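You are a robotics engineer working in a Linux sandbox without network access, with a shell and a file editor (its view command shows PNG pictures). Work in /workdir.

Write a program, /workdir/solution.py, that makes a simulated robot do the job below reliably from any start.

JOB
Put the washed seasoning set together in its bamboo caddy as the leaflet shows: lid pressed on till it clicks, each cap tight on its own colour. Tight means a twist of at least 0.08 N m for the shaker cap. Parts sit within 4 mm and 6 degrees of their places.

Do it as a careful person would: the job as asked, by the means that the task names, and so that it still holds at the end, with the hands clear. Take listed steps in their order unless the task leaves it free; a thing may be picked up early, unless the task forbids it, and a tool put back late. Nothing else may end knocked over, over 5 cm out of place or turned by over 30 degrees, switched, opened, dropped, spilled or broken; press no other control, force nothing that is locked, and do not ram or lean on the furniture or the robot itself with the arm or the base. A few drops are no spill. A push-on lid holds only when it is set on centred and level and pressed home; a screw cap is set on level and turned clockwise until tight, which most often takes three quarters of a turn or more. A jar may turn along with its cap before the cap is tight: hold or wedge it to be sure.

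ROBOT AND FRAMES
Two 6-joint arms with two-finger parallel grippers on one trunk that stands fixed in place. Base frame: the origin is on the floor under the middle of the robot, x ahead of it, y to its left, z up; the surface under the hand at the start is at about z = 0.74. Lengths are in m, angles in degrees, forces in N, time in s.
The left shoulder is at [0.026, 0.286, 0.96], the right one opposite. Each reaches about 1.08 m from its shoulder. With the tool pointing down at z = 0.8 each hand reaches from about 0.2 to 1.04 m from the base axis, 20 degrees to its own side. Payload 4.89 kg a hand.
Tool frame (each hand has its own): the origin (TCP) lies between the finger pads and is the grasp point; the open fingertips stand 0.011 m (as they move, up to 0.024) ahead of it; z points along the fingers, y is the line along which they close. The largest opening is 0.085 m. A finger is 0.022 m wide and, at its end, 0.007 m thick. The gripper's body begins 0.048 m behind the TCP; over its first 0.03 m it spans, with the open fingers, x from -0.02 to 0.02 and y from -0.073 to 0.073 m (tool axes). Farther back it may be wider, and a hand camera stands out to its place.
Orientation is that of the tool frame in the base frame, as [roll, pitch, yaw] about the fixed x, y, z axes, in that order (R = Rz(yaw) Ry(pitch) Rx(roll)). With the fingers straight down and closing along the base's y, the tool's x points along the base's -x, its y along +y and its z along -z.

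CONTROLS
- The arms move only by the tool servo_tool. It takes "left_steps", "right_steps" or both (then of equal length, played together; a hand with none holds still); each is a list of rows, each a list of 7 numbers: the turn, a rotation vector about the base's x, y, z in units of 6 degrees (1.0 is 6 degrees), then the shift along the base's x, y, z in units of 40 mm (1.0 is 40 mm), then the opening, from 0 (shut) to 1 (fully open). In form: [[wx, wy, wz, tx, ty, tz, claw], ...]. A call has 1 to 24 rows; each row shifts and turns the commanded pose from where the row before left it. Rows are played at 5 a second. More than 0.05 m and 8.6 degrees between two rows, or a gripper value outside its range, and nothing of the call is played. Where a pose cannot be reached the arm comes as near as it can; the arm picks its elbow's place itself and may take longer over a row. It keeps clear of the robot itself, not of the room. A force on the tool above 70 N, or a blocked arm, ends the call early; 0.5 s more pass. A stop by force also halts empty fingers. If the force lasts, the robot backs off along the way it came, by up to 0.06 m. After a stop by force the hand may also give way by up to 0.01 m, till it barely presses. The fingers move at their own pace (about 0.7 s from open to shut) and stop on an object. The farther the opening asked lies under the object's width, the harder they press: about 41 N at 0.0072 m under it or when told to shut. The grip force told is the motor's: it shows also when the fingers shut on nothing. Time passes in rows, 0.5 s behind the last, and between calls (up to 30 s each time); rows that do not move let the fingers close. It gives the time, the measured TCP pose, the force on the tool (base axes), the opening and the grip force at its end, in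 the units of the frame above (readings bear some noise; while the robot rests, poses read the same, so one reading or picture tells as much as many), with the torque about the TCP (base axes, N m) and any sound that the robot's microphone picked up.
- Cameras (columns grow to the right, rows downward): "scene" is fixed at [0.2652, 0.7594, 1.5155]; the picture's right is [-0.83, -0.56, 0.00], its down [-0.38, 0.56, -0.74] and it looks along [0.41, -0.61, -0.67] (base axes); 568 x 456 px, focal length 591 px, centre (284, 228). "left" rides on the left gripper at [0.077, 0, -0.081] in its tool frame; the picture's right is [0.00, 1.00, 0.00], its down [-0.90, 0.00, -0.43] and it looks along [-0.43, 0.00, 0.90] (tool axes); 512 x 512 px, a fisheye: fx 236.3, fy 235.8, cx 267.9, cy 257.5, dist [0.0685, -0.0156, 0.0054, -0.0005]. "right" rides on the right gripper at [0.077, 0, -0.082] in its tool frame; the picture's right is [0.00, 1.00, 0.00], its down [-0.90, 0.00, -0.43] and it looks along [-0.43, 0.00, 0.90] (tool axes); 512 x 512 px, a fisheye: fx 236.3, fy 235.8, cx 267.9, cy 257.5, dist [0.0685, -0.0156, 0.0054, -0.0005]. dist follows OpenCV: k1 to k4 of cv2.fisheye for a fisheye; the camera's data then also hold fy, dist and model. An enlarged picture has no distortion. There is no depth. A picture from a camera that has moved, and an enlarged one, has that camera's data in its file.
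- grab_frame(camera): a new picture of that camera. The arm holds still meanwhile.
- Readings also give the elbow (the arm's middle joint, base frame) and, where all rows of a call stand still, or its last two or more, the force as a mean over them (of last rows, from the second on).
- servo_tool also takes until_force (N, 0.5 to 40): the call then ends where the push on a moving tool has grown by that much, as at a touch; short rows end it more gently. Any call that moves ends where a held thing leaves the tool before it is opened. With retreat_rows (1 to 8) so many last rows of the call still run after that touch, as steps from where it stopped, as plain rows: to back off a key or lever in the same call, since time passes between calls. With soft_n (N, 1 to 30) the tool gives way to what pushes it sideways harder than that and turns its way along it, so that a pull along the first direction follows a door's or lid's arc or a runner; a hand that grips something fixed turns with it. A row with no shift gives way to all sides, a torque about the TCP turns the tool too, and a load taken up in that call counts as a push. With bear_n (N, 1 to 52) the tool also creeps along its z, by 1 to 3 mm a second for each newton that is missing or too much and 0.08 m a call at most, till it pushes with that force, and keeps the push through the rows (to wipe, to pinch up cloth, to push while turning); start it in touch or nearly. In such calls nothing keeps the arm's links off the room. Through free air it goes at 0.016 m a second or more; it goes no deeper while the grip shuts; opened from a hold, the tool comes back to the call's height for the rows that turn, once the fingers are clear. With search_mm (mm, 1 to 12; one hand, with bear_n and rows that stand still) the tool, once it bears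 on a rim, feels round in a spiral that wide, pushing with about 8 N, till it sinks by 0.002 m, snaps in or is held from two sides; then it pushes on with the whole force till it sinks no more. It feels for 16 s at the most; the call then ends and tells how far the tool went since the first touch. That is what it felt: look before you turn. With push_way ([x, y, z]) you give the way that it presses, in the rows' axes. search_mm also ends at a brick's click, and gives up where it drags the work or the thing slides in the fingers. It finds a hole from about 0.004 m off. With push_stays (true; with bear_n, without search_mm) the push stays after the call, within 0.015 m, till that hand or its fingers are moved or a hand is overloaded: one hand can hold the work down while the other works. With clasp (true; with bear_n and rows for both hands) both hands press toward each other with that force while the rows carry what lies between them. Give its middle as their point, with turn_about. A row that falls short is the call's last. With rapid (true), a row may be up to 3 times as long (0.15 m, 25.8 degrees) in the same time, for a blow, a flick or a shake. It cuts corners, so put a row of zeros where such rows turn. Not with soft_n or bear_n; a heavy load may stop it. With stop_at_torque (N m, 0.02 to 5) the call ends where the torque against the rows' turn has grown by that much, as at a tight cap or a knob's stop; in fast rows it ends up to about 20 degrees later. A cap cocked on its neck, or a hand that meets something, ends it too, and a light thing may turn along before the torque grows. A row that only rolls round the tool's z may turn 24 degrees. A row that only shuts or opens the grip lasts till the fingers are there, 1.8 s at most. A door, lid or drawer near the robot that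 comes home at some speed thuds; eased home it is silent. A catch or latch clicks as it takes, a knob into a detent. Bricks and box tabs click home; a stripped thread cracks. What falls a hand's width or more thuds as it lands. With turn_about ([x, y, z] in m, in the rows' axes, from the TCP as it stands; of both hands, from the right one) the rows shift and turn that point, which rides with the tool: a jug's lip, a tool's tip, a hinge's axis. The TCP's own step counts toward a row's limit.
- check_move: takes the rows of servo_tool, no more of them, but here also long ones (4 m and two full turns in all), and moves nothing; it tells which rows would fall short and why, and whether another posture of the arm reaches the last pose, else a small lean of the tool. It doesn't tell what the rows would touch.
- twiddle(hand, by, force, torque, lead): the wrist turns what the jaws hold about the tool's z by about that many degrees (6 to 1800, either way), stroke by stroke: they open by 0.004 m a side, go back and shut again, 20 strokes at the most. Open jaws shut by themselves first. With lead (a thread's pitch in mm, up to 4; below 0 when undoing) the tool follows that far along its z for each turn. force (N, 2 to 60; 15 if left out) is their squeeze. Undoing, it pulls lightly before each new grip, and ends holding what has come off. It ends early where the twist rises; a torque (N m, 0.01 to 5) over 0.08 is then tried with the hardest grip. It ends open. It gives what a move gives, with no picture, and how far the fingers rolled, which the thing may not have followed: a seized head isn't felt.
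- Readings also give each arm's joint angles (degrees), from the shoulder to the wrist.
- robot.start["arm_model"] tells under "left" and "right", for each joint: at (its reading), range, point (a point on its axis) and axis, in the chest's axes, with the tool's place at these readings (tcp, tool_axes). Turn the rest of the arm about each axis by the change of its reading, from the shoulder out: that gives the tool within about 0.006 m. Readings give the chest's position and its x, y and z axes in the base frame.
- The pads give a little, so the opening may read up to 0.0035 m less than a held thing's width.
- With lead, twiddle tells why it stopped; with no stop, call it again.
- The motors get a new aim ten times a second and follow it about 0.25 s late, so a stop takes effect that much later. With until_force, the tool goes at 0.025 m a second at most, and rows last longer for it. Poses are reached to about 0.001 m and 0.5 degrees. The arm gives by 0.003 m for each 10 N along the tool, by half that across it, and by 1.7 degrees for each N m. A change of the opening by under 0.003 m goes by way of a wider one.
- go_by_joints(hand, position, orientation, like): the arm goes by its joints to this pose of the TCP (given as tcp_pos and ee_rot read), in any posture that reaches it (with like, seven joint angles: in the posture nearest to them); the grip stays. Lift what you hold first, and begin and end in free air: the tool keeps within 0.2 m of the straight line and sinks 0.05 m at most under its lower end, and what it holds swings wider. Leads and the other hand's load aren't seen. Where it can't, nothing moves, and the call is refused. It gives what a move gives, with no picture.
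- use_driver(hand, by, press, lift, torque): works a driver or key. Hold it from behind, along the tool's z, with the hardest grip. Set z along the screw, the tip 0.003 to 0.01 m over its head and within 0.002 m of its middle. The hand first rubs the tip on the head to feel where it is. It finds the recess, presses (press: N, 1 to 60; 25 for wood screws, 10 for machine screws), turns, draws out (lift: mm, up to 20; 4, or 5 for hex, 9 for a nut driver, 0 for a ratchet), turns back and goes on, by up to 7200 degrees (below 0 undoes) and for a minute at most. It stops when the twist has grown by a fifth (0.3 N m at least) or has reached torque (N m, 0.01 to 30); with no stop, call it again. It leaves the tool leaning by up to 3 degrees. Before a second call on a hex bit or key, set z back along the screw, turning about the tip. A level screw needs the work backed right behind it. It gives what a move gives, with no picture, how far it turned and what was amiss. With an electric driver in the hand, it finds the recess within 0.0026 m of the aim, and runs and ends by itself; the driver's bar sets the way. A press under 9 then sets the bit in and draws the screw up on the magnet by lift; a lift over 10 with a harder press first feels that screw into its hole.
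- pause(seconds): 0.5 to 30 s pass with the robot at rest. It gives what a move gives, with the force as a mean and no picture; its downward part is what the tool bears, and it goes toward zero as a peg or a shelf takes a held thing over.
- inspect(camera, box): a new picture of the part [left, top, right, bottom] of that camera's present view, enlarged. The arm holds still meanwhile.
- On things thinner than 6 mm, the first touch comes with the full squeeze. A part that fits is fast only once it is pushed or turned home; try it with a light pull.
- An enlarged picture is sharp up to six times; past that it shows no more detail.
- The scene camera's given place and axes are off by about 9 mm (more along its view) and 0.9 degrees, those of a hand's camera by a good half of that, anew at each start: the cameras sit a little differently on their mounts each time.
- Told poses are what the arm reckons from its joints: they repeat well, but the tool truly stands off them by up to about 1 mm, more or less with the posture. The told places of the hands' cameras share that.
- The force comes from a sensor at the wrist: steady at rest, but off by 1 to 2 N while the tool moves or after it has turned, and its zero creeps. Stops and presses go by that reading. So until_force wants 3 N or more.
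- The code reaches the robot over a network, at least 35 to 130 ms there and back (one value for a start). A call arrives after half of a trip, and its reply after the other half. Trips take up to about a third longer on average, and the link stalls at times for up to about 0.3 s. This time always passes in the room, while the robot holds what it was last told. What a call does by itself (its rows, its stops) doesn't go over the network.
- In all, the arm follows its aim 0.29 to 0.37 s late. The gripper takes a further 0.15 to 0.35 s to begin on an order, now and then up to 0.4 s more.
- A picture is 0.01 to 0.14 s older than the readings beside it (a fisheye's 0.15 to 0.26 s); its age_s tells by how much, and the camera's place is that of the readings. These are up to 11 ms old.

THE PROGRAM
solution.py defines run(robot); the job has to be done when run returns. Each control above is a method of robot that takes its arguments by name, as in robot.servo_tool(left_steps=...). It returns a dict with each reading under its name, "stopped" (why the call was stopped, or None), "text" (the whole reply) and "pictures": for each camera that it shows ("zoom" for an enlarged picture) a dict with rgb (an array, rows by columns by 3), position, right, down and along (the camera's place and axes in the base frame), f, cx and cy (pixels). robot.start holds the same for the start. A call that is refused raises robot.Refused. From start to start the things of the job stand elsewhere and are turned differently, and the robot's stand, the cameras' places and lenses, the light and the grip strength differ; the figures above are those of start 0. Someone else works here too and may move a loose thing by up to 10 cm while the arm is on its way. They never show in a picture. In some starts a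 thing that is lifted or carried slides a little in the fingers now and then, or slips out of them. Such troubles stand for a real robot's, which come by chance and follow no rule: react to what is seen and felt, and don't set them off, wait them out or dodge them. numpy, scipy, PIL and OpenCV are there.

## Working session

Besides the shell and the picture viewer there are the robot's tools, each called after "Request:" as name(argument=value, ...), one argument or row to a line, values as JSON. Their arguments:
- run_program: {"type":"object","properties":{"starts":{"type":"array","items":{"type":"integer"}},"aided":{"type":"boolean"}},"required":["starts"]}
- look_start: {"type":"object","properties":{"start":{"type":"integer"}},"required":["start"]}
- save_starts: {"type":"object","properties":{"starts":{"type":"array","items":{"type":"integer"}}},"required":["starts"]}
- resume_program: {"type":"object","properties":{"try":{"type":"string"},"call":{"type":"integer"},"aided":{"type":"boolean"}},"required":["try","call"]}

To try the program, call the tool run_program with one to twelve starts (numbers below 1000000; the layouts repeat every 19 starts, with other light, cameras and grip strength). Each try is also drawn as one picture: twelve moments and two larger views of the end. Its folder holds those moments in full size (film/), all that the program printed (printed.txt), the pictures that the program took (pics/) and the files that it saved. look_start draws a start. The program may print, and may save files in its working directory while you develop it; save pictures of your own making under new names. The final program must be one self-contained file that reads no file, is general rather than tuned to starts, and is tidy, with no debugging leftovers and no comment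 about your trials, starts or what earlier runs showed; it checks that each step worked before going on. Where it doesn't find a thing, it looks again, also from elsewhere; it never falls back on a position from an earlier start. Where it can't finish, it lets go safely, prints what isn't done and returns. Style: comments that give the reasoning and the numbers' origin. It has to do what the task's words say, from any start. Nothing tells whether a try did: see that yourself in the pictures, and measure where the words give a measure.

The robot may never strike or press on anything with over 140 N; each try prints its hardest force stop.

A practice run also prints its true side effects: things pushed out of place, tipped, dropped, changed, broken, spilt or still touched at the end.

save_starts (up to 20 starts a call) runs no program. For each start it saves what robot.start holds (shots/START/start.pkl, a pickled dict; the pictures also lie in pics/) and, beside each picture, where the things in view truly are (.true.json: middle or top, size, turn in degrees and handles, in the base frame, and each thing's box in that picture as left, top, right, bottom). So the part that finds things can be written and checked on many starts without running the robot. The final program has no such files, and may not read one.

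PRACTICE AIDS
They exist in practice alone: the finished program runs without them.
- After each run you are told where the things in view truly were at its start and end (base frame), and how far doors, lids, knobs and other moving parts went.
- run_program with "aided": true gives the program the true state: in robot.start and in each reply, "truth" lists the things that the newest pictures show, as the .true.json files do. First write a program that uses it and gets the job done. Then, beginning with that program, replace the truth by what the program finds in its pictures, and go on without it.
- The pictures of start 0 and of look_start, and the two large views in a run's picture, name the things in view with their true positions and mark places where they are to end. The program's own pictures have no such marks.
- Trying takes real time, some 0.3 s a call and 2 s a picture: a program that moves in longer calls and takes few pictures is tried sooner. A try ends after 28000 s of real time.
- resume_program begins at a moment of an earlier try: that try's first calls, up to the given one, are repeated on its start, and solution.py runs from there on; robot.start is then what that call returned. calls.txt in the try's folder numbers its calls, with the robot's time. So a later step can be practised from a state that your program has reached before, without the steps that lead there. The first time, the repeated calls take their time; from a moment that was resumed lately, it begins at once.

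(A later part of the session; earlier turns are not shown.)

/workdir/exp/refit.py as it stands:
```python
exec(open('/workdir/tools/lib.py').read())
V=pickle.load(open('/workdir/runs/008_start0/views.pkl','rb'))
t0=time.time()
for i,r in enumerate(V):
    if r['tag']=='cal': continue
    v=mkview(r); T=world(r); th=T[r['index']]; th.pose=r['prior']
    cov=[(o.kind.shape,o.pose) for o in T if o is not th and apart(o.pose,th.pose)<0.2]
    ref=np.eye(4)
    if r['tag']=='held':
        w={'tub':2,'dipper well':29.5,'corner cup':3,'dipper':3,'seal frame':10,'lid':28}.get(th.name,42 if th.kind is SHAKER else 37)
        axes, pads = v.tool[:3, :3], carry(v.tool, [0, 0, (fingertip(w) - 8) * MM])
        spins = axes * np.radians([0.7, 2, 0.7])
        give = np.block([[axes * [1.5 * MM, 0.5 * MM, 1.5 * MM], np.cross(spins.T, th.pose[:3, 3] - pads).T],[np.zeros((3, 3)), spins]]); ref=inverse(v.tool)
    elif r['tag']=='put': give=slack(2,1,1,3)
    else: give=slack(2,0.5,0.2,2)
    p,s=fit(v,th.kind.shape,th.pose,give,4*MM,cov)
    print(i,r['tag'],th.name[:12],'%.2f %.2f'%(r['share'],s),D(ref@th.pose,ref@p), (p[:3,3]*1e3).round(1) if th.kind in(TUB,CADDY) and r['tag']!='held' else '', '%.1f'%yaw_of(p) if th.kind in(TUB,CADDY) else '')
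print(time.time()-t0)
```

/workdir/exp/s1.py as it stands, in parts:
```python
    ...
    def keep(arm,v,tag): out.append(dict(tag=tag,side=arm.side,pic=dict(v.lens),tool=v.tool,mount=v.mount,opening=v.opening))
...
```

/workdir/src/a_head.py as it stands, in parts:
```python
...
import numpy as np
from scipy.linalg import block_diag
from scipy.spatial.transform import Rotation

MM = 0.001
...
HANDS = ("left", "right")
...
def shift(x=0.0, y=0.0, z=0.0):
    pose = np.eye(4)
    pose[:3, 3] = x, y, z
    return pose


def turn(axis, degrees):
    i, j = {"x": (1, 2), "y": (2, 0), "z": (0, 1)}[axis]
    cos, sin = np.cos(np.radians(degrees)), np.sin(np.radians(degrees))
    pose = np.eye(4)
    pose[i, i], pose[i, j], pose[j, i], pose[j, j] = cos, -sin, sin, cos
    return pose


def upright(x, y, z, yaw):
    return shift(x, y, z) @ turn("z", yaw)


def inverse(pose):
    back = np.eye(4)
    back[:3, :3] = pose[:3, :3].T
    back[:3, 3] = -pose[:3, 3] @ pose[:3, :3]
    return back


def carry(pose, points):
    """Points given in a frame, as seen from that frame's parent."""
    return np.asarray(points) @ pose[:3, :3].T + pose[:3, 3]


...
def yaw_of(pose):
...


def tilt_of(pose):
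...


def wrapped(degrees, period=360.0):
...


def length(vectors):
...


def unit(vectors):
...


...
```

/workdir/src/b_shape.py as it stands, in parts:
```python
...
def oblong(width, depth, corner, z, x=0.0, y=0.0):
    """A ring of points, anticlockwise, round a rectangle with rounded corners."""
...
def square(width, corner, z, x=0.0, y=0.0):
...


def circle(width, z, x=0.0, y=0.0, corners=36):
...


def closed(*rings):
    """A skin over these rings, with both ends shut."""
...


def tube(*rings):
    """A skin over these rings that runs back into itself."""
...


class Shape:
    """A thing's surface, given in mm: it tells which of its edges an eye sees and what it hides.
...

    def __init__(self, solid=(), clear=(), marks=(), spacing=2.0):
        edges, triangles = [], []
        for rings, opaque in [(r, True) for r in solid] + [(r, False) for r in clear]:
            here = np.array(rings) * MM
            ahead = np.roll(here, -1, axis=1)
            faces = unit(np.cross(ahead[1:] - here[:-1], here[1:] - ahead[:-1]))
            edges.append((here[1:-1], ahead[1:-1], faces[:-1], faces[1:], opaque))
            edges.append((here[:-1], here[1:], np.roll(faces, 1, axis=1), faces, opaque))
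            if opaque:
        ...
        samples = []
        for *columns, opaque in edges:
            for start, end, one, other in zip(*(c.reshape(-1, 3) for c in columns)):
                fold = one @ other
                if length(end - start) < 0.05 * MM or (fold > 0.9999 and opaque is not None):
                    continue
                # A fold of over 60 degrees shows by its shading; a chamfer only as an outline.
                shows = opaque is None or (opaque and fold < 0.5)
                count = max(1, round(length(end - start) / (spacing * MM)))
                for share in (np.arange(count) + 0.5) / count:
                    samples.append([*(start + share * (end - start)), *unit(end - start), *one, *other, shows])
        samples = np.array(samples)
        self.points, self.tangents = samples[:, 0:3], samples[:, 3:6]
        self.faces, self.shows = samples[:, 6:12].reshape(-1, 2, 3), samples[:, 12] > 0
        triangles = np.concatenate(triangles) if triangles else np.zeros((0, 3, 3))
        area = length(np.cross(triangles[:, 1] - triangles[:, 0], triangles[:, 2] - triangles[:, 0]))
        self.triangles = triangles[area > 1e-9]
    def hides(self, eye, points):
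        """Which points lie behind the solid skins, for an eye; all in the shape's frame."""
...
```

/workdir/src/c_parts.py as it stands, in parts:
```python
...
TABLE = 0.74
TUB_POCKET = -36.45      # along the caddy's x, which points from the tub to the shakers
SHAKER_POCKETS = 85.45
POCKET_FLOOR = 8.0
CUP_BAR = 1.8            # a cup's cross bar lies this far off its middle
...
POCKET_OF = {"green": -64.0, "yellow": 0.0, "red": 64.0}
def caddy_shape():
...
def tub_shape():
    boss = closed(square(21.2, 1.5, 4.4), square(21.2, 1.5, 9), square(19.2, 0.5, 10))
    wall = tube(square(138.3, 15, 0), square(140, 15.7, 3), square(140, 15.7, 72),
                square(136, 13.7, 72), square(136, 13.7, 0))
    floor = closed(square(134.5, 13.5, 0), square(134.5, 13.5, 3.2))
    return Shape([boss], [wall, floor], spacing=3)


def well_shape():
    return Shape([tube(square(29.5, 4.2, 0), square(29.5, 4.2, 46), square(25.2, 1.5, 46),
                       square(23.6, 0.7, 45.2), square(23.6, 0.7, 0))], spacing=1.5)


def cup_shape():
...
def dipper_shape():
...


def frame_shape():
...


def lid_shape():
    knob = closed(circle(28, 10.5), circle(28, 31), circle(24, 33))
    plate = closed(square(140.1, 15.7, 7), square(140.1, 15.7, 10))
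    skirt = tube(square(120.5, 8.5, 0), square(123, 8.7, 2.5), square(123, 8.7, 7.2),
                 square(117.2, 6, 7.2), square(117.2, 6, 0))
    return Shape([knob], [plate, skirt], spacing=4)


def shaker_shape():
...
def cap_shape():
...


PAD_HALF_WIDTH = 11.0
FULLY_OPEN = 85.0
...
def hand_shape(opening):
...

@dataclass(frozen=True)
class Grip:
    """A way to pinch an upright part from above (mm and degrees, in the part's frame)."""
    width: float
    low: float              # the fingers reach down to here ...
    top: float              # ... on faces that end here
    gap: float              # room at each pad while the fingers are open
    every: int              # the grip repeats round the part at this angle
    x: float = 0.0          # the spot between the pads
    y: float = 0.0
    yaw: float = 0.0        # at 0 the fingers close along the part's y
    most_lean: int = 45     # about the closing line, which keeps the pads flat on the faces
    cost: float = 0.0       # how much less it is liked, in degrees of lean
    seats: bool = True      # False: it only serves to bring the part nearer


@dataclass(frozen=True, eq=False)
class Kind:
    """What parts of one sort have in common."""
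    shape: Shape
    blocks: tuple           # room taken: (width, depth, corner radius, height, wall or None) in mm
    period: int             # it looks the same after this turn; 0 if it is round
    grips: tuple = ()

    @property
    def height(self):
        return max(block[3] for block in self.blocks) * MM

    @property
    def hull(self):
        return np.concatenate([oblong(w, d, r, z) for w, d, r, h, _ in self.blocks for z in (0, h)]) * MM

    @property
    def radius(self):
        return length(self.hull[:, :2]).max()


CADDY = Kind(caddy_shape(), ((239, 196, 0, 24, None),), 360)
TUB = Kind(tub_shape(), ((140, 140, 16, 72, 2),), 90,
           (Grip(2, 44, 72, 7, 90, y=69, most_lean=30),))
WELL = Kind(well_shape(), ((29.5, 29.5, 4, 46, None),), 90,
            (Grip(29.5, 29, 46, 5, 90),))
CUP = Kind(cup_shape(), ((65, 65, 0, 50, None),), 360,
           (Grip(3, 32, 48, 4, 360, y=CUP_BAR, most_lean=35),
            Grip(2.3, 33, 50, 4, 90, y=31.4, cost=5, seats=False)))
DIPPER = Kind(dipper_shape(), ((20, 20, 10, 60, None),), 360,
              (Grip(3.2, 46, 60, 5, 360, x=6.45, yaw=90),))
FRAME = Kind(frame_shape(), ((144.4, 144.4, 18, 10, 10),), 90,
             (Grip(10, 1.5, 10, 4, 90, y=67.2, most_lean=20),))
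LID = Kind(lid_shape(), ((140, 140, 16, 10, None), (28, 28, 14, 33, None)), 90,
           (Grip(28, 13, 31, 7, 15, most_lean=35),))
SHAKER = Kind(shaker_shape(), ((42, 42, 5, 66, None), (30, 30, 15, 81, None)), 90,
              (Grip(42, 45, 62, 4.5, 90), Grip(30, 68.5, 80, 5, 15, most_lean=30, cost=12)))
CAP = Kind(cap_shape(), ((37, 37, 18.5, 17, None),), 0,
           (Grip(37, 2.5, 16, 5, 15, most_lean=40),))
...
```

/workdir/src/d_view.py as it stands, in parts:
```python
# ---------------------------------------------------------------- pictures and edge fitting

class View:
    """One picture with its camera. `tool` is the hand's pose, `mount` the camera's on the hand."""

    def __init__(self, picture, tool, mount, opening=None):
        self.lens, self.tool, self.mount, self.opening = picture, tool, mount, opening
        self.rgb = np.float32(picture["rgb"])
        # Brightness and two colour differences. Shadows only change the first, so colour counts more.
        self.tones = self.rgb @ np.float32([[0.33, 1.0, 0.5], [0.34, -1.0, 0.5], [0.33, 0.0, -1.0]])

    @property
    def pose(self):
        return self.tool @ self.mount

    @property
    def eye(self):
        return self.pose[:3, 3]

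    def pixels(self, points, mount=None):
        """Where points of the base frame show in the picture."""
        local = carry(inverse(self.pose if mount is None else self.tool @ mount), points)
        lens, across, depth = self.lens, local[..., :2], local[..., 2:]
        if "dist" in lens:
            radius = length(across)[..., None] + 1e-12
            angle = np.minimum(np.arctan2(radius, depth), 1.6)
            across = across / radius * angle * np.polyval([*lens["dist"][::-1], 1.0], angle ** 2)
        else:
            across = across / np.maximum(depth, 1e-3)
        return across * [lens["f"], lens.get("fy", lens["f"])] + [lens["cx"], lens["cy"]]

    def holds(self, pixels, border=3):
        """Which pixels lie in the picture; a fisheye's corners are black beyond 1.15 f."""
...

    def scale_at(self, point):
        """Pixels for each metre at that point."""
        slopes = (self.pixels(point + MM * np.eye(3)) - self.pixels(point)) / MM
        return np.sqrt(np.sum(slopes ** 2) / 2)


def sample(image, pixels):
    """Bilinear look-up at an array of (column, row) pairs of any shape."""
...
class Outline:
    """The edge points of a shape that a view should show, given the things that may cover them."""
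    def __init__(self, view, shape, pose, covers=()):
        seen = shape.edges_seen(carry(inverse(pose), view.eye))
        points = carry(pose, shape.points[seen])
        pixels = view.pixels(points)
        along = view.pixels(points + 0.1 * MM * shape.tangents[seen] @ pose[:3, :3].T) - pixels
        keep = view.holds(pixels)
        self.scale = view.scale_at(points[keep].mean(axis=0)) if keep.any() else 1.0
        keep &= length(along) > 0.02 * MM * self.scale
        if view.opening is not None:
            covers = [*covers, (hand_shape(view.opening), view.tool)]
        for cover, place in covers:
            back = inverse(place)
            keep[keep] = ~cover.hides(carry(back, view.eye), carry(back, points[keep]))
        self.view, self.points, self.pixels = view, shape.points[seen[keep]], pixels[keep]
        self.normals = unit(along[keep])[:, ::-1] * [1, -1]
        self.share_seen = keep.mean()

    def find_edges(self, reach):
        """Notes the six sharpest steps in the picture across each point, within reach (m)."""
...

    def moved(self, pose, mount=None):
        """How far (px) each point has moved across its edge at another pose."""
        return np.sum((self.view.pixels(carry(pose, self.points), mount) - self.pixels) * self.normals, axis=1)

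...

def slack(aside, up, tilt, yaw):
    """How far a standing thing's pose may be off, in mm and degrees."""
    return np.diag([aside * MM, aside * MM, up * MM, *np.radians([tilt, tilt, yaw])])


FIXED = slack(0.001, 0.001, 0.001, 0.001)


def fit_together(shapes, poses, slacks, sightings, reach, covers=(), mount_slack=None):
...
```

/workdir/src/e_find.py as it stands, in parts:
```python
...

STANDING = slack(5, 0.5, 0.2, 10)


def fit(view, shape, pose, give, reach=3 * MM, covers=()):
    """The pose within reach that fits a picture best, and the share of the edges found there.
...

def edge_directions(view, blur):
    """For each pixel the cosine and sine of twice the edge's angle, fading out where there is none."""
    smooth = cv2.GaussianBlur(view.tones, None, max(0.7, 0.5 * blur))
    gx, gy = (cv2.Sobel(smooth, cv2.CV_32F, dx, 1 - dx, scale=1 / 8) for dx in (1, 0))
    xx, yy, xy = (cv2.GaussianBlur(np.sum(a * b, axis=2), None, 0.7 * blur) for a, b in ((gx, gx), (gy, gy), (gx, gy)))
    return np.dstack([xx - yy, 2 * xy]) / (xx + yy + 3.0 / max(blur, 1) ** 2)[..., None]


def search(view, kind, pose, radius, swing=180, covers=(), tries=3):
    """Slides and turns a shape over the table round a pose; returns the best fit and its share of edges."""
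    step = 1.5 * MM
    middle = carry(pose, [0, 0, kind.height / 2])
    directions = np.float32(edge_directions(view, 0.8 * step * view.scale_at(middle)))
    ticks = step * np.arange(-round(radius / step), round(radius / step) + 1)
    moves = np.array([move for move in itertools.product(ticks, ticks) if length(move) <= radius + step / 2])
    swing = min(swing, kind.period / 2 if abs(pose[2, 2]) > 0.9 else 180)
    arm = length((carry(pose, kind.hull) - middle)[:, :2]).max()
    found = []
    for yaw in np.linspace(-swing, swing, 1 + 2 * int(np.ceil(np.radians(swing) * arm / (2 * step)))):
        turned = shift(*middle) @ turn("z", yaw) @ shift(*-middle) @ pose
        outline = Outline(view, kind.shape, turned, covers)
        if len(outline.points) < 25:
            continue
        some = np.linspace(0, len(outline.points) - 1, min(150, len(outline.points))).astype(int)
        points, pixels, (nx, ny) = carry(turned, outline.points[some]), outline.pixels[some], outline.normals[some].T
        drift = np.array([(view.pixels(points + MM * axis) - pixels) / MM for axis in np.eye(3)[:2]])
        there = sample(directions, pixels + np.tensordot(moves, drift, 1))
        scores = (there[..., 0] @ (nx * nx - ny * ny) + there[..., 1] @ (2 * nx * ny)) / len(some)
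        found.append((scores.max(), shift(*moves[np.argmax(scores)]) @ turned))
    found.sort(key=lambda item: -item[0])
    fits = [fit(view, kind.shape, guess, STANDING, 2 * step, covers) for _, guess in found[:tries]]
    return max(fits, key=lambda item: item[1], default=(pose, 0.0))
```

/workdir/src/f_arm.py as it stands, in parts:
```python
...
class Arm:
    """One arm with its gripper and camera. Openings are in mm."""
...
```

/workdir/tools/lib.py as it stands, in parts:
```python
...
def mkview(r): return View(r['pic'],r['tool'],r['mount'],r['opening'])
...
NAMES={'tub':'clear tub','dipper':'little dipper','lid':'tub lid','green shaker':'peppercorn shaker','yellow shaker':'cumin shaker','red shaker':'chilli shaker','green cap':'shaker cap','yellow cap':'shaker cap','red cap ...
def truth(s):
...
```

View /workdir/v/a.png

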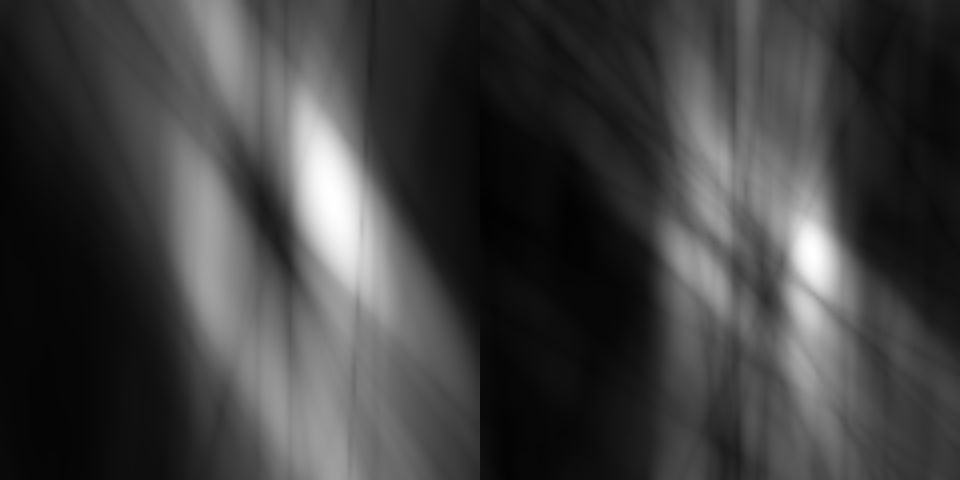

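```bash
cd /workdir && python3 - <<'EOF'
s=open('src/b_shape.py').read()
s=s.replace("count = max(1, round(length(end - start) / (spacing * MM)))","count = max(1, round(length(end - start) / MM / (clear_spacing if opaque is False else spacing)))")
s=s.replace("marks=(), spacing=2.0):","marks=(), spacing=2.0, clear_spacing=2.0):")
open('src/b_shape.py','w').write(s)
s=open('src/c_parts.py').read()
old=s[s.index("    wall = tube(square(138.3"):s.index("def well_shape")]
s=s.replace(old,'''    wall = tube(square(140.4, 15.9, 4), square(140.4, 15.9, 71.8), square(135.2, 13.3, 71.8), square(134.6, 13, 3.3))
    floor = closed(square(138.4, 15, 0), square(140.4, 15.9, 4))
    # The white boss is the one strong feature, so it gets as many points as the faint walls.
    return Shape([boss], [wall, floor], spacing=0.6, clear_spacing=7)


''')
s=s.replace("return Shape([knob], [plate, skirt], spacing=4)","return Shape([knob], [plate, skirt], spacing=1.2, clear_spacing=6)")
open('src/c_parts.py','w').write(s)
EOF
python3 exp/refit.py | grep -e tub -e lid
python3 - <<'EOF'
exec(open('/workdir/tools/lib.py').read())
import collections
S=collections.defaultdict(list)
K={'clear tub':(TUB,circle(8,10,corners=6)),'dipper well':(WELL,square(27,2,40)),'corner cup':(CUP,square(63,5,49)),'little dipper':(DIPPER,circle(17,12,corners=12)),'seal frame':(FRAME,square(134,12,10)),'tub lid':(LID,circle(14,33)),'shaker cap':(CAP,circle(20,17)),'bamboo caddy':(CADDY,circle(160,24)),'chilli shaker':(SHAKER,circle(22,81))}
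def views():
    for s in (19,20,27,28,29,34,35,36):
        for r in pickle.load(open(f'/workdir/runs/009_start{s}/views.pkl','rb'))[:4]: yield s,mkview(r)
    for s in range(19):
        d=pickle.load(open(f'shots/{s}/start.pkl','rb')); robot=types.SimpleNamespace(start=d)
        for h in HANDS:
            a=Arm(robot,h,dict(d)); yield s,View(d['pictures'][h],a.pose,a.mount,85)
for s,v in views():
    g=np.array([(x,y,TABLE) for x in np.arange(0.62,1.0,0.02) for y in np.arange(-0.6,0.7,0.02) if abs(y-v.eye[1])<0.45])
    px=v.pixels(g); ok=v.holds(px)&~hand_shape(85).hides(carry(inverse(v.tool),v.eye),carry(inverse(v.tool),g))
    tb=np.median(sample(v.rgb,px[ok]),axis=0)
    bal=np.float32(v.rgb/tb*[0.82,1,0.9])
    hsv=cv2.cvtColor(cv2.GaussianBlur(bal,None,0.7),cv2.COLOR_RGB2HSV)
    tt=sample(hsv,px[ok]); far=np.min([length(g[ok][:,:2]-t['centre'][:2]) for t in truth(s)],axis=0)>0.17; S['table']+=list(tt[far])
    for t in truth(s):
        if t['name'] not in K: continue
        k,pts=K[t['name']]; p=upright(*t['centre'][:2],TABLE,t['yaw'])
        if length(p[:2,3]-v.eye[:2])>0.3 or Outline(v,k.shape,p).share_seen<0.9: continue
        p,sh=search(v,k,p,0.009,3)
        h=np.median(sample(hsv,v.pixels(carry(p,pts*MM))),axis=0); h[0]=(h[0]+60)%360-60
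        n=t['name']+('' if k is not CAP else 'r' if h[0]<25 else 'y' if h[0]<80 else 'g'); S[n].append([*h,sh])
for n,a in S.items(): print(n,len(a),np.percentile(a,[0,5,50,95,100] if n!='table' else [2,5,50,95,98],axis=0).T.round(2).tolist())
EOF
```

```text
8 take tub 0.85 0.83 [ 0.3 -0.2  0.1  0.  -0.   0.1] [802.3 279.8 740.1] -179.9
9 held tub 0.58 0.78 [-0.2 -0.3 -0.3  0.1 -0.1 -0.3]  179.9
11 put tub 0.71 0.85 [ 1.8 -1.4  0.2  0.2  0.  -0. ] [791.3  82.4 748.2] -179.9
14 base tub 0.75 0.82 [ 1.9 -2.5  0.1 -0.   0.   0. ] [791.   82.5 748.1] -180.0
18 base tub 0.75 0.92 [ 2.8  0.6  0.3  0.  -0.1 -0.1] [791.5  83.1 748.3] 179.9
22 base tub 0.78 0.90 [ 0.1 -1.  -0.2  0.1 -0.  -0.2] [789.6  82.5 747.8] 179.8
26 base tub 0.96 0.92 [ 0.2 -0.4 -0.  -0.   0.1 -0.2] [789.8  81.9 748. ] 179.8
30 base tub 0.96 0.89 [ 0.3  0.7 -0.4 -0.   0.1  0.3] [790.1  82.7 747.6] -179.9
38 base tub 0.78 0.86 [-0.3  0.6  0.3 -0.  -0.  -0.4] [789.8  83.2 748.3] 179.7
40 take lid 0.99 0.98 [-0.2 -0.1  0.4 -0.   0.   0.6]  
41 held lid 0.92 0.89 [-0.3  0.2 -0.6 -0.1  0.1 -0.1]  
43 put lid 0.87 0.90 [ 0.7  0.3  0.5  0.1 -0.1 -0.4]  
table 3147 [[37.54, 114.9, 156.66, 193.46, 247.91], [0.02, 0.03, 0.21, 0.26, 0.27], [0.6, 0.7, 0.94, 1.17, 1.43]]
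clear tub 17 [[-34.35, -31.19, 178.28, 224.45, 228.75], [0.01, 0.01, 0.03, 0.1, 0.1], [1.71, 1.97, 2.2, 2.39, 2.45], [0.61, 0.75, 0.91, 0.94, 0.94]]
seal frame 31 [[15.22, 16.41, 17.47, 19.31, 19.46], [0.55, 0.55, 0.63, 0.66, 0.67], [1.31, 1.58, 1.92, 2.14, 2.31], [0.42, 0.59, 0.88, 0.96, 0.99]]
tub lid 9 [[17.13, 17.22, 18.12, 18.65, 18.68], [0.65, 0.65, 0.69, 0.7, 0.7], [1.79, 1.81, 1.92, 2.05, 2.07], [0.67, 0.78, 0.99, 1.0, 1.0]]
corner cup 86 [[33.43, 42.16, 177.83, 250.74, 291.95], [0.02, 0.03, 0.05, 0.13, 0.16], [1.09, 1.23, 1.57, 1.92, 2.01], [0.71, 0.74, 0.8, 0.85, 0.88]]
chilli shaker 20 [[-34.31, -16.25, 221.96, 286.94, 295.83], [0.01, 0.01, 0.03, 0.07, 0.09], [2.09, 2.17, 2.36, 2.6, 2.6], [0.53, 0.6, 0.67, 0.73, 0.75]]
shaker capg 27 [[123.61, 125.29, 130.71, 144.08, 150.45], [0.27, 0.31, 0.43, 0.47, 0.48], [1.18, 1.22, 1.31, 1.6, 1.65], [0.67, 0.82, 0.91, 0.96, 0.96]]
dipper well 28 [[14.79, 15.39, 17.68, 19.67, 20.22], [0.46, 0.5, 0.57, 0.63, 0.64], [1.17, 1.25, 1.51, 1.63, 1.66], [0.82, 0.83, 0.9, 0.94, 0.94]]
little dipper 24 [[92.68, 94.73, 99.99, 106.59, 108.57], [0.32, 0.35, 0.46, 0.52, 0.54], [0.95, 1.01, 1.15, 1.37, 1.45], [0.57, 0.65, 0.76, 0.8, 0.84]]
shaker capr 28 [[-1.81, -0.49, 4.65, 5.32, 5.52], [0.45, 0.55, 0.73, 0.76, 0.77], [1.56, 1.64, 1.89, 2.03, 2.04], [0.7, 0.76, 0.93, 1.0, 1.0]]
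bamboo caddy 17 [[32.46, 32.9, 36.15, 41.59, 41.92], [0.39, 0.39, 0.44, 0.48, 0.49], [1.33, 1.45, 1.65, 1.82, 1.83], [0.59, 0.62, 0.84, 0.91, 0.92]]
shaker capy 26 [[39.58, 40.44, 42.75, 45.72, 45.82], [0.51, 0.57, 0.77, 0.81, 0.83], [1.94, 2.03, 2.19, 2.44, 2.49], [0.59, 0.67, 0.81, 0.99, 1.0]]
```

```bash
cd /workdir && cp -r src /tmp/src_008 && python3 - <<'EOF'
s=open('src/a_head.py').read()
s=s.replace("from scipy.linalg import block_diag\n","from scipy.optimize import least_squares\n")
s=s.replace('''def inverse(pose):''','''def swung(pose, centre, degrees):
    """The pose turned about the plumb line through a point."""
    return shift(*centre) @ turn("z", degrees) @ shift(*-centre) @ pose


def inverse(pose):''')
open('src/a_head.py','w').write(s)

s=open('src/c_parts.py').read()
s=s[:s.index("@dataclass(frozen=True, eq=False)\nclass Kind")]
s=s.replace('''PAD_HALF_WIDTH = 11.0''','''def leaflet_shape():
    return Shape([closed(oblong(4, 430, 0, 0), oblong(4, 430, 0, 306))], spacing=6)


PAD_HALF_WIDTH = 11.0''')
s+='''@dataclass(frozen=True)
class Patch:
    """Seen from above, a thing shows this colour between two radii at about this height (mm)."""
    colour: str             # None: the colour of the single part
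    inner: float
    outer: float
    height: float


@dataclass(frozen=True, eq=False)
class Kind:
    """What things of one sort have in common."""
    shape: Shape
    blocks: tuple           # room taken: (width, depth, corner radius, height, wall or None) in mm
    period: int             # it looks the same after this turn; 0 if it is round
    patch: Patch
    grips: tuple = ()
    paint: tuple = ()       # spots that tell its colour: poses whose z points out of the surface
    slant: float = 0.0      # how far it leans back when it stands (degrees)

    @property
    def height(self):
        return max(block[3] for block in self.blocks) * MM

    @functools.cached_property
    def hull(self):
        return np.concatenate([oblong(w, d, r, z) for w, d, r, h, _ in self.blocks for z in (0, h)]) * MM

    @functools.cached_property
    def radius(self):
        return length(self.hull[:, :2]).max()

    def alike(self, pose):
        """All poses in which it looks the same as in this one."""
        return [pose @ turn("z", yaw) for yaw in range(0, 360, self.period or 15)]

    def nearest_alike(self, pose, wanted):
        """Of the poses in which it looks the same, the one that is turned most like `wanted`."""
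        yaw = yaw_of(inverse(pose) @ wanted)
        return pose @ turn("z", yaw - wrapped(yaw, self.period) if self.period else yaw)


LABEL_SPOTS = tuple(turn("z", side) @ shift(21.15 * MM, y * MM, z * MM) @ turn("y", 90)
                    for side in (0, 90, 180, 270) for y in (-10, -5, 0, 5, 10) for z in (26, 48.5))
CAP_SPOTS = tuple(shift(*point * MM) for point in circle(20, 16.9, corners=12))

CADDY = Kind(caddy_shape(), ((239, 196, 0, 24, None),), 360, Patch("bamboo", 0, 110, 24))
LEAFLET = Kind(leaflet_shape(), ((4, 430, 0, 306, None),), 360, Patch("white", 0, 110, 0), slant=30)
TUB = Kind(tub_shape(), ((140.4, 140.4, 16, 72, 2.7),), 90, Patch("white", 0, 11, 10),
           (Grip(2.7, 44, 72, 7, 90, y=68.8, most_lean=30),))
WELL = Kind(well_shape(), ((29.5, 29.5, 4, 46, None),), 90, Patch("orange", 0, 19, 25),
            (Grip(29.5, 29, 46, 5, 90),))
CUP = Kind(cup_shape(), ((65, 65, 0, 50, None),), 360, Patch("white", 0, 38, 30),
           (Grip(3, 32, 48, 4, 360, y=CUP_BAR, most_lean=35),
            Grip(2.3, 33, 50, 4, 90, y=31.4, cost=5, seats=False)))
DIPPER = Kind(dipper_shape(), ((20, 20, 10, 60, None),), 360, Patch("lime", 0, 11, 12),
              (Grip(3.2, 46, 60, 5, 360, x=6.45, yaw=90),))
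FRAME = Kind(frame_shape(), ((144.4, 144.4, 18, 10, 10),), 90, Patch("orange", 63, 82, 8),
             (Grip(10, 1.5, 10, 4, 90, y=67.2, most_lean=20),))
LID = Kind(lid_shape(), ((140, 140, 16, 10, None), (28, 28, 14, 33, None)), 90, Patch("orange", 0, 15, 26),
           (Grip(28, 13, 31, 7, 15, most_lean=35),))
SHAKER = Kind(shaker_shape(), ((42, 42, 5, 66, None), (30, 30, 15, 81, None)), 90, Patch("white", 0, 15, 78),
              (Grip(42, 45, 62, 4.5, 90), Grip(30, 68.5, 80, 5, 15, most_lean=30, cost=12)), LABEL_SPOTS)
CAP = Kind(cap_shape(), ((37, 37, 18.5, 17, None),), 0, Patch(None, 0, 19, 12),
           (Grip(37, 2.5, 16, 5, 15, most_lean=40),), CAP_SPOTS)


@dataclass(eq=False)
class Thing:
    name: str
    kind: Kind
    base: "Thing" = None        # what it sits in or on in the finished set
    seats: tuple = ()           # its right poses in that thing's frame
    depth: float = 0.0          # how far above its seat it can first touch anything (m)
    proud: float = 0.0          # how far above its seat it rests until it is pressed or screwed home (m)
    colour: str = None
    pose: np.ndarray = None     # where it was last seen
    found: bool = False         # False while it has to be looked for
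    seated: bool = False

    @property
    def hull(self):
        return carry(self.pose, self.kind.hull)

    def distance(self, points):
        """From each point to the room that the thing takes; negative inside it."""
        local = carry(inverse(self.pose), points) / MM
        nearest = np.inf
        for width, depth, corner, height, wall in self.kind.blocks:
            beyond = np.abs(local[..., :2]) - [width / 2 - corner, depth / 2 - corner]
            aside = length(np.maximum(beyond, 0)) + np.minimum(beyond.max(axis=-1), 0) - corner
            if wall:
                aside = np.abs(aside + wall / 2) - wall / 2
            above = np.abs(local[..., 2] - height / 2) - height / 2
            outside = np.hypot(np.maximum(aside, 0), np.maximum(above, 0))
            nearest = np.minimum(nearest, outside + np.minimum(np.maximum(aside, above), 0))
        return nearest * MM

    def rests_at(self, goal, high=0.0):
        """Whether it is at that pose, or up to `high` above it, by a stricter rule than the job's 4 mm and 6 degrees."""
        off = inverse(goal) @ self.kind.nearest_alike(self.pose, goal)
        return (length(off[:2, 3]) < 3 * MM and -3 * MM < off[2, 3] < high + 2 * MM
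                and tilt_of(off) < 3 and abs(yaw_of(off)) < 5)


def leaflet_steps(caddy):
    """The parts in the leaflet's order, with their seats."""
    def at(x, y, z):
        return (shift(x * MM, y * MM, z * MM),)

    tub = Thing("tub", TUB, caddy, at(TUB_POCKET, 0, POCKET_FLOOR), 16 * MM)
    well = Thing("dipper well", WELL, tub, at(0, 0, 4), 68 * MM)
    # 33.6 mm shares out the 5 mm that two cups leave in the tub between its walls and the middle.
    corners = tuple(turn("z", yaw) @ at(33.6, 33.6, 4.3)[0] for yaw in (0, 90, 180, 270))
    cups = [Thing("corner cup", CUP, tub, corners, 68 * MM) for _ in corners]
    # The well is an open tube, so the dipper stands on the tub's boss, its handle toward the shakers.
    dipper = Thing("dipper", DIPPER, well, at(0, 0, 6), 44 * MM)
    frame = Thing("seal frame", FRAME, tub, at(0, 0, 66), 6 * MM)
    lid = Thing("lid", LID, frame, at(0, 0, 3.3), 7 * MM, proud=2 * MM)
    shakers = [Thing(f"{colour} shaker", SHAKER, caddy, at(SHAKER_POCKETS, y, POCKET_FLOOR), 16 * MM, colour=colour)
               for colour, y in POCKET_OF.items()]
    caps = [Thing(f"{shaker.colour} cap", CAP, shaker, at(0, 0, 68.7), 12 * MM, proud=4 * MM, colour=shaker.colour)
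            for shaker in shakers]
    return [tub, well, *cups, dipper, frame, lid, *shakers, *caps]


'''
open('src/c_parts.py','w').write(s)

s=open('src/d_view.py').read()
s=s[:s.index("def slack(")]
old=s[s.index("class View:"):s.index("        lens, across, depth")]
s=s.replace(old,'''class View:
    """One picture with its camera. `tool` is the hand's pose, `mount` the camera's on the hand."""

    def __init__(self, picture, tool, mount, opening):
        self.lens, self.tool, self.opening = picture, tool, opening
        self.mount = mount  #dev
        self.pose = tool @ mount
        self.eye = self.pose[:3, 3]
        self.rgb = np.float32(picture["rgb"])
        # Brightness and two colour differences. Shadows only change the first, so colour counts more.
        self.tones = self.rgb @ np.float32([[0.33, 1.0, 0.5], [0.34, -1.0, 0.5], [0.33, 0.0, -1.0]])

    def pixels(self, points):
        """Where points of the base frame show in the picture."""
        local = carry(inverse(self.pose), points)
''')
s=s.replace('''    def scale_at(self, point):''','''    def sees(self, points, covers=()):
        """Which points are in the picture, hidden neither by the hand nor by the things in `covers`."""
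        seen = self.holds(self.pixels(points))
        for shape, place in [(hand_shape(self.opening), self.tool), *((c.kind.shape, c.pose) for c in covers)]:
            back = inverse(place)
            seen[seen] = ~shape.hides(carry(back, self.eye), carry(back, points[seen]))
        return seen

    def in_front(self, kind, pose, things):
        """Those of the things that may stand between the camera and a thing at that pose."""
        line = np.linspace(self.eye, carry(pose, [0, 0, kind.height / 2]), 30)
        return [thing for thing in things if thing.distance(line).min() < np.hypot(kind.radius, kind.height / 2)]

    def scale_at(self, point):''')
old=s[s.index("        keep = view.holds(pixels)\n"):s.index("        self.view, self.points, self.pixels")]
s=s.replace(old,'''        keep = view.sees(points, covers)
        self.share_seen = keep.mean()
        self.scale = view.scale_at(points[keep].mean(axis=0)) if keep.any() else 1.0
        keep &= length(along) > 0.02 * MM * self.scale      # not edges that point at the camera
''').replace("[1, -1]\n        self.share_seen = keep.mean()\n","[1, -1]\n")
s=s.replace("def moved(self, pose, mount=None):","def moved(self, pose):").replace("carry(pose, self.points), mount)","carry(pose, self.points))")
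s=s.replace("pictures and edge fitting","pictures")
open('src/d_view.py','w').write(s)

s=open('src/e_find.py').read()
s=s[:s.index("def search(")].replace('''STANDING = slack(5, 0.5, 0.2, 10)
''','''def slack(aside, up, tilt, yaw):
    """Six changes, as columns, by which a standing thing's pose may well be off (mm and degrees)."""
    return np.diag([aside * MM, aside * MM, up * MM, *np.radians([tilt, tilt, yaw])])


STANDING = slack(3, 0.5, 0.2, 5)
FROM_AFAR = slack(3, 4, 0.6, 5)     # allows for a camera whose place on the hand is only as told
''')
s+='''def search(view, kind, pose, radius, swing, give, covers=()):
    """Slides and turns a shape round a pose; returns the best fit and its share of edges."""
    step = max(1.5 * MM, radius / 14)
    middle = carry(pose, [0, 0, kind.height / 2])
    directions = edge_directions(view, round(0.8 * step * view.scale_at(middle), 1))
    ticks = step * np.arange(-round(radius / step), round(radius / step) + 1)
    moves = np.array([(x, y, 0) for x in ticks for y in ticks if np.hypot(x, y) <= radius + step / 2])
    swing = min(swing, kind.period / 2 if abs(pose[2, 2]) > 0.9 else 180)
    lever = length((carry(pose, kind.hull) - middle)[:, :2]).max()
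    found = []
    for yaw in np.linspace(-swing, swing, 1 + 2 * int(np.ceil(np.radians(swing) * lever / (2 * step)))):
        turned = swung(pose, middle, yaw)
        outline = Outline(view, kind.shape, turned, covers)
        if len(outline.points) < 25:
            continue
        some = np.linspace(0, len(outline.points) - 1, min(120, len(outline.points))).astype(int)
        nx, ny = outline.normals[some].T
        there = sample(directions, view.pixels(carry(turned, outline.points[some]) + moves[:, None]))
        scores = (there[..., 0] @ (nx * nx - ny * ny) + there[..., 1] @ (2 * nx * ny)) / len(some)
        found.append((scores.max(), shift(*moves[np.argmax(scores)]) @ turned))
    found.sort(key=lambda item: -item[0])
    fits = [fit(view, kind.shape, guess, give, 2 * step, covers) for _, guess in found[:3]]
    return max(fits, key=lambda item: item[1], default=(pose, 0.0))


# The parts' hues (degrees) in light that shows the cups white. The table then has TABLE_COLOUR.
HUES = {"red": 4, "orange": 17, "bamboo": 36, "yellow": 43, "lime": 100, "green": 130}
TABLE_COLOUR = np.float32([0.82, 1.0, 0.9])
NEAREST, FARTHEST = 0.42, 1.25      # the stretch of x in which things are looked for


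def table_grid(view, height, spacing):
    """Points of a level plane within 0.4 m to either side of the camera."""
    xs, ys = np.arange(NEAREST, FARTHEST, spacing), view.eye[1] + np.arange(-0.4, 0.4, spacing)
    return np.dstack([*np.meshgrid(xs, ys), np.full((len(ys), len(xs)), height)])


def colour_gains(view):
    """Factors that undo a camera's colour cast, from a view in which the table prevails."""
    points = table_grid(view, TABLE, 0.02).reshape(-1, 3)
    points = points[(np.abs(points[:, 0] - (NEAREST + FARTHEST) / 2) < 0.2) & view.sees(points)]
    return TABLE_COLOUR / np.maximum(np.median(sample(view.rgb, view.pixels(points)), axis=0), 1)


def hue_saturation_value(rgb):
    return np.moveaxis(cv2.cvtColor(np.float32(rgb), cv2.COLOR_RGB2HSV), -1, 0)


def colour_spots(view, gains, patch, colour, level):
    """Places (x, y) where a thing on that level might show such a patch, the likeliest first."""
    spacing = max(2.0, patch.outer / 16)
    points = table_grid(view, level + patch.height * MM, spacing * MM)
    pixels = view.pixels(points)
    hue, saturation, value = hue_saturation_value(sample(cv2.GaussianBlur(view.rgb, None, 0.7), pixels) * gains)
    if colour == "white":
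        likeness = np.exp(-(saturation / 0.12) ** 2) * np.minimum(value / 2, 1)
    else:
        likeness = np.exp(-(wrapped(hue - HUES[colour]) / 16) ** 2) * np.minimum(saturation * value / 0.5, 1)
    # The colour has to fill the patch and to stop at a band of 15 mm along its border.
    ticks = spacing * np.arange(-int((patch.outer + 20) / spacing), int((patch.outer + 20) / spacing) + 1)
    radius = np.hypot(*np.meshgrid(ticks, ticks))
    beyond = np.maximum(radius - patch.outer, patch.inner - radius)
    inside, band = beyond <= 0, (beyond > 5) & (beyond < 20)
    scores = cv2.filter2D(np.float32(likeness * view.holds(pixels)), -1, inside / inside.sum() - band / band.sum())
    while scores.max() > 0.13:
        best = points[np.unravel_index(np.argmax(scores), scores.shape)]
        scores[length(points - best) < (patch.outer + 10) * MM] = 0
        yield best[:2]


def colour_of(view, gains, kind, pose, covers):
    """Which of the set's three colours a cap or a shaker has; None if too little of it shows."""
    spots = pose @ np.array(kind.paint)
    points = spots[:, :3, 3]
    facing = np.sum(spots[:, :3, 2] * unit(view.eye - points), axis=1) > 0.15
    points = points[facing & view.sees(points, covers)]
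    if len(points) < 5:
        return None
    hues = hue_saturation_value(sample(cv2.GaussianBlur(view.rgb, None, 1), view.pixels(points))[None] * gains)[0]
    misses = {colour: np.median(np.abs(wrapped(hues - HUES[colour]))) for colour in POCKET_OF}
    note("    hues", np.median(wrapped(hues - 60)) + 60)  #dev
    return min(misses, key=misses.get)


def candidates(view, gains, thing, known):
    """Poses at which the thing may stand in a wide view from above, the best fitting first."""
    kind, patch = thing.kind, thing.kind.patch
    fits = []
    for x, y in itertools.islice(colour_spots(view, gains, patch, patch.colour or thing.colour, TABLE), 40):
        middle = np.array([[x, y, TABLE + patch.height * MM]])
        if not view.sees(middle, known)[0] or any(other.distance([x, y, TABLE + MM]) < 0 for other in known):
            continue
        guess = shift(x, y, TABLE) @ turn("y", kind.slant)
        # The leaflet is known to face the robot; a part may be turned any way.
        pose, share = search(view, kind, guess, 10 * MM + kind.radius * (0.7 if kind.slant else patch.outer * MM / kind.radius * 0.35),
                             30 if kind.slant else 180, FROM_AFAR, view.in_front(kind, guess, known))
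        fits.append((share, pose))
        if len(fits) == 8:
            break
    return sorted(fits, key=lambda item: -item[0])


'''
s=s.replace("def edge_directions","@functools.lru_cache(maxsize=8)\ndef edge_directions").replace("return np.dstack([xx - yy, 2 * xy]) / (xx + yy + 3.0 / max(blur, 1) ** 2)[..., None]","return np.float32(np.dstack([xx - yy, 2 * xy]) / (xx + yy + 3.0 / max(blur, 1) ** 2)[..., None])")
open('src/e_find.py','w').write(s)
EOF
cat > exp/dettest.py <<'EOF'
exec(open('/workdir/tools/lib.py').read())
import collections
def note(*a): pass
good=collections.defaultdict(list); bad=collections.defaultdict(list); tm=collections.Counter()
for s in map(int,sys.argv[1:]):
    V=pickle.load(open(f'/workdir/runs/009_start{s}/views.pkl','rb')); TT=truth(s)
    c=Thing('caddy',CADDY); lf=Thing('leaflet',LEAFLET); T=[c,lf]+leaflet_steps(c)
    for vi in (4,3,0,1,2):
        v=mkview(V[vi]); g=colour_gains(v); done=set()
        for th in T:
            key=(th.kind,th.kind.patch.colour or th.colour)
            if th.found or key in done: continue
            done.add(key); t0=time.time()
            for share,p in candidates(v,g,th,[t for t in T if t.found]):
                known=[t for t in T if t.found]
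                if any(o.distance(p[:3,3]+[0,0,.006])<0 for o in known): continue
                if Outline(v,th.kind.shape,p,known).share_seen<0.7 or (length(p[:2,3]-v.eye[:2])>0.33 and th is not lf): continue
                if th is lf: ok=share>0.6 and 0.15<p[0,3]-c.pose[0,3]<0.28 if c.found else share>0.6; print(s,vi,'leaf',round(share,2),p[:3,3],round(yaw_of(p)))
                else: ok=any(t['name'].split()[-1]==NAMES.get(th.name,th.name).split()[-1] and length(p[:2,3]-t['centre'][:2])<0.014 and (not th.kind.period or th.kind is DIPPER or abs(wrapped(yaw_of(p)-t['yaw'],th.kind.period))<10) for t in TT)
                (good if ok else bad)[th.name.split()[-1]].append(round(float(share),2))
                if ok:
                    o=[t for t in T if not t.found and (t.kind,t.kind.patch.colour or t.colour)==key]
                    if o: o[0].pose=p; o[0].found=True
            tm[th.name]+=time.time()-t0
    print(s,'missing',[t.name for t in T if not t.found])
for k in good: print(k,'good',sorted(good[k])[:6],'bad',sorted(bad[k])[::-1][:6],len(bad[k]))
print({k:round(v,1) for k,v in tm.items()})
EOF
export OMP_NUM_THREADS=1 OPENBLAS_NUM_THREADS=1; (python3 exp/dettest.py 19 20 27 28 > /tmp/a.txt 2>&1 &  python3 exp/dettest.py 29 34 35 36 > /tmp/b.txt 2>&1; wait); cat /tmp/a.txt /tmp/b.txt
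```

```text
19 4 leaf 0.3 [1.166 0.215 0.738] -7
19 0 leaf 0.38 [0.703 0.197 0.739] 6
19 missing ['leaflet', 'corner cup', 'corner cup']
20 4 leaf 0.98 [1.04  0.108 0.737] 2
20 4 leaf 0.97 [1.037 0.107 0.739] 3
20 4 leaf 0.35 [1.054 0.329 0.74 ] -10
20 4 leaf 0.29 [ 0.977 -0.288  0.74 ] -11
20 missing []
27 4 leaf 0.95 [1.119 0.055 0.737] -1
27 4 leaf 0.62 [ 1.113 -0.056  0.739] -1
27 4 leaf 0.31 [1.018 0.451 0.739] 0
27 missing []
28 4 leaf 0.98 [1.023 0.05  0.737] 0
28 4 leaf 0.4 [1.105 0.179 0.739] -28
28 missing []
caddy good [0.91, 0.91, 0.92, 0.92] bad [0.22] 1
cup good [0.73, 0.77, 0.77, 0.79, 0.79, 0.82] bad [0.5, 0.47, 0.45, 0.43, 0.42, 0.42] 39
cap good [0.61, 0.78, 0.8, 0.83, 0.87, 0.87] bad [0.55, 0.52, 0.5, 0.46, 0.43, 0.42] 38
tub good [0.9, 0.91, 0.91, 0.93] bad [0.41, 0.4, 0.34, 0.33, 0.31, 0.31] 12
well good [0.85, 0.92, 0.94, 0.95] bad [0.48, 0.46, 0.39, 0.37, 0.37, 0.36] 29
dipper good [0.71, 0.74, 0.8, 0.83] bad [0.4] 1
frame good [0.8, 0.82, 0.83, 0.83] bad [] 0
lid good [0.99, 0.99, 1.0, 1.0] bad [0.34, 0.28, 0.28, 0.26, 0.26, 0.26] 61
shaker good [0.59, 0.6, 0.63, 0.65, 0.68, 0.68] bad [0.45, 0.44, 0.44, 0.42, 0.42, 0.41] 46
leaflet good [0.62, 0.95, 0.97, 0.98, 0.98] bad [0.4, 0.38, 0.35, 0.31, 0.3, 0.29] 6
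{'caddy': 24.3, 'leaflet': 11.6, 'tub': 23.7, 'dipper well': 9.4, 'corner cup': 168.6, 'dipper': 2.0, 'seal frame': 3.4, 'lid': 44.5, 'green shaker': 31.2, 'green cap': 0.7, 'yellow cap': 3.9, 'red cap': 3.4}
29 4 leaf 0.96 [1.007 0.062 0.732] 2
29 4 leaf 0.95 [1.007 0.063 0.733] 2
29 missing []
34 4 leaf 0.97 [1.111 0.155 0.739] 4
34 4 leaf 0.97 [1.109 0.157 0.74 ] 3
34 missing []
35 4 leaf 0.9 [ 1.029 -0.004  0.741] 0
35 missing ['green cap']
36 4 leaf 0.98 [0.993 0.037 0.737] 3
36 4 leaf 0.68 [ 0.994 -0.072  0.739] 2
36 4 leaf 0.65 [0.987 0.072 0.74 ] 3
36 missing []
caddy good [0.88, 0.89, 0.91, 0.93] bad [0.86, 0.34, 0.2] 3
leaflet good [0.65, 0.68, 0.9, 0.95, 0.96, 0.97] bad [] 0
well good [0.87, 0.89, 0.92, 0.92] bad [0.6, 0.53, 0.52, 0.5, 0.47, 0.44] 35
cup good [0.74, 0.77, 0.77, 0.77, 0.79, 0.79] bad [0.83, 0.48, 0.47, 0.44, 0.44, 0.43] 37
cap good [0.68, 0.71, 0.73, 0.79, 0.83, 0.88] bad [0.89, 0.65, 0.64, 0.62, 0.55, 0.51] 34
dipper good [0.68, 0.75, 0.78, 0.79] bad [0.79, 0.59, 0.48, 0.44, 0.44] 5
shaker good [0.61, 0.65, 0.66, 0.66, 0.67, 0.68] bad [0.73, 0.51, 0.47, 0.44, 0.43, 0.41] 54
tub good [0.88, 0.91, 0.94, 0.95] bad [0.4, 0.38, 0.32, 0.31, 0.29, 0.27] 8
frame good [0.81, 0.82, 0.84, 0.91] bad [0.81, 0.41, 0.24] 3
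lid good [0.99, 0.99, 1.0, 1.0] bad [0.4, 0.36, 0.34, 0.32, 0.3, 0.28] 64
{'caddy': 22.7, 'leaflet': 4.2, 'tub': 23.6, 'dipper well': 12.7, 'corner cup': 156.8, 'dipper': 4.4, 'seal frame': 3.6, 'lid': 43.4, 'green shaker': 18.1, 'green cap': 1.1, 'yellow cap': 4.2, 'red cap': 2.0, 'red shaker': 10.0, 'yellow shaker': 4.4}
```

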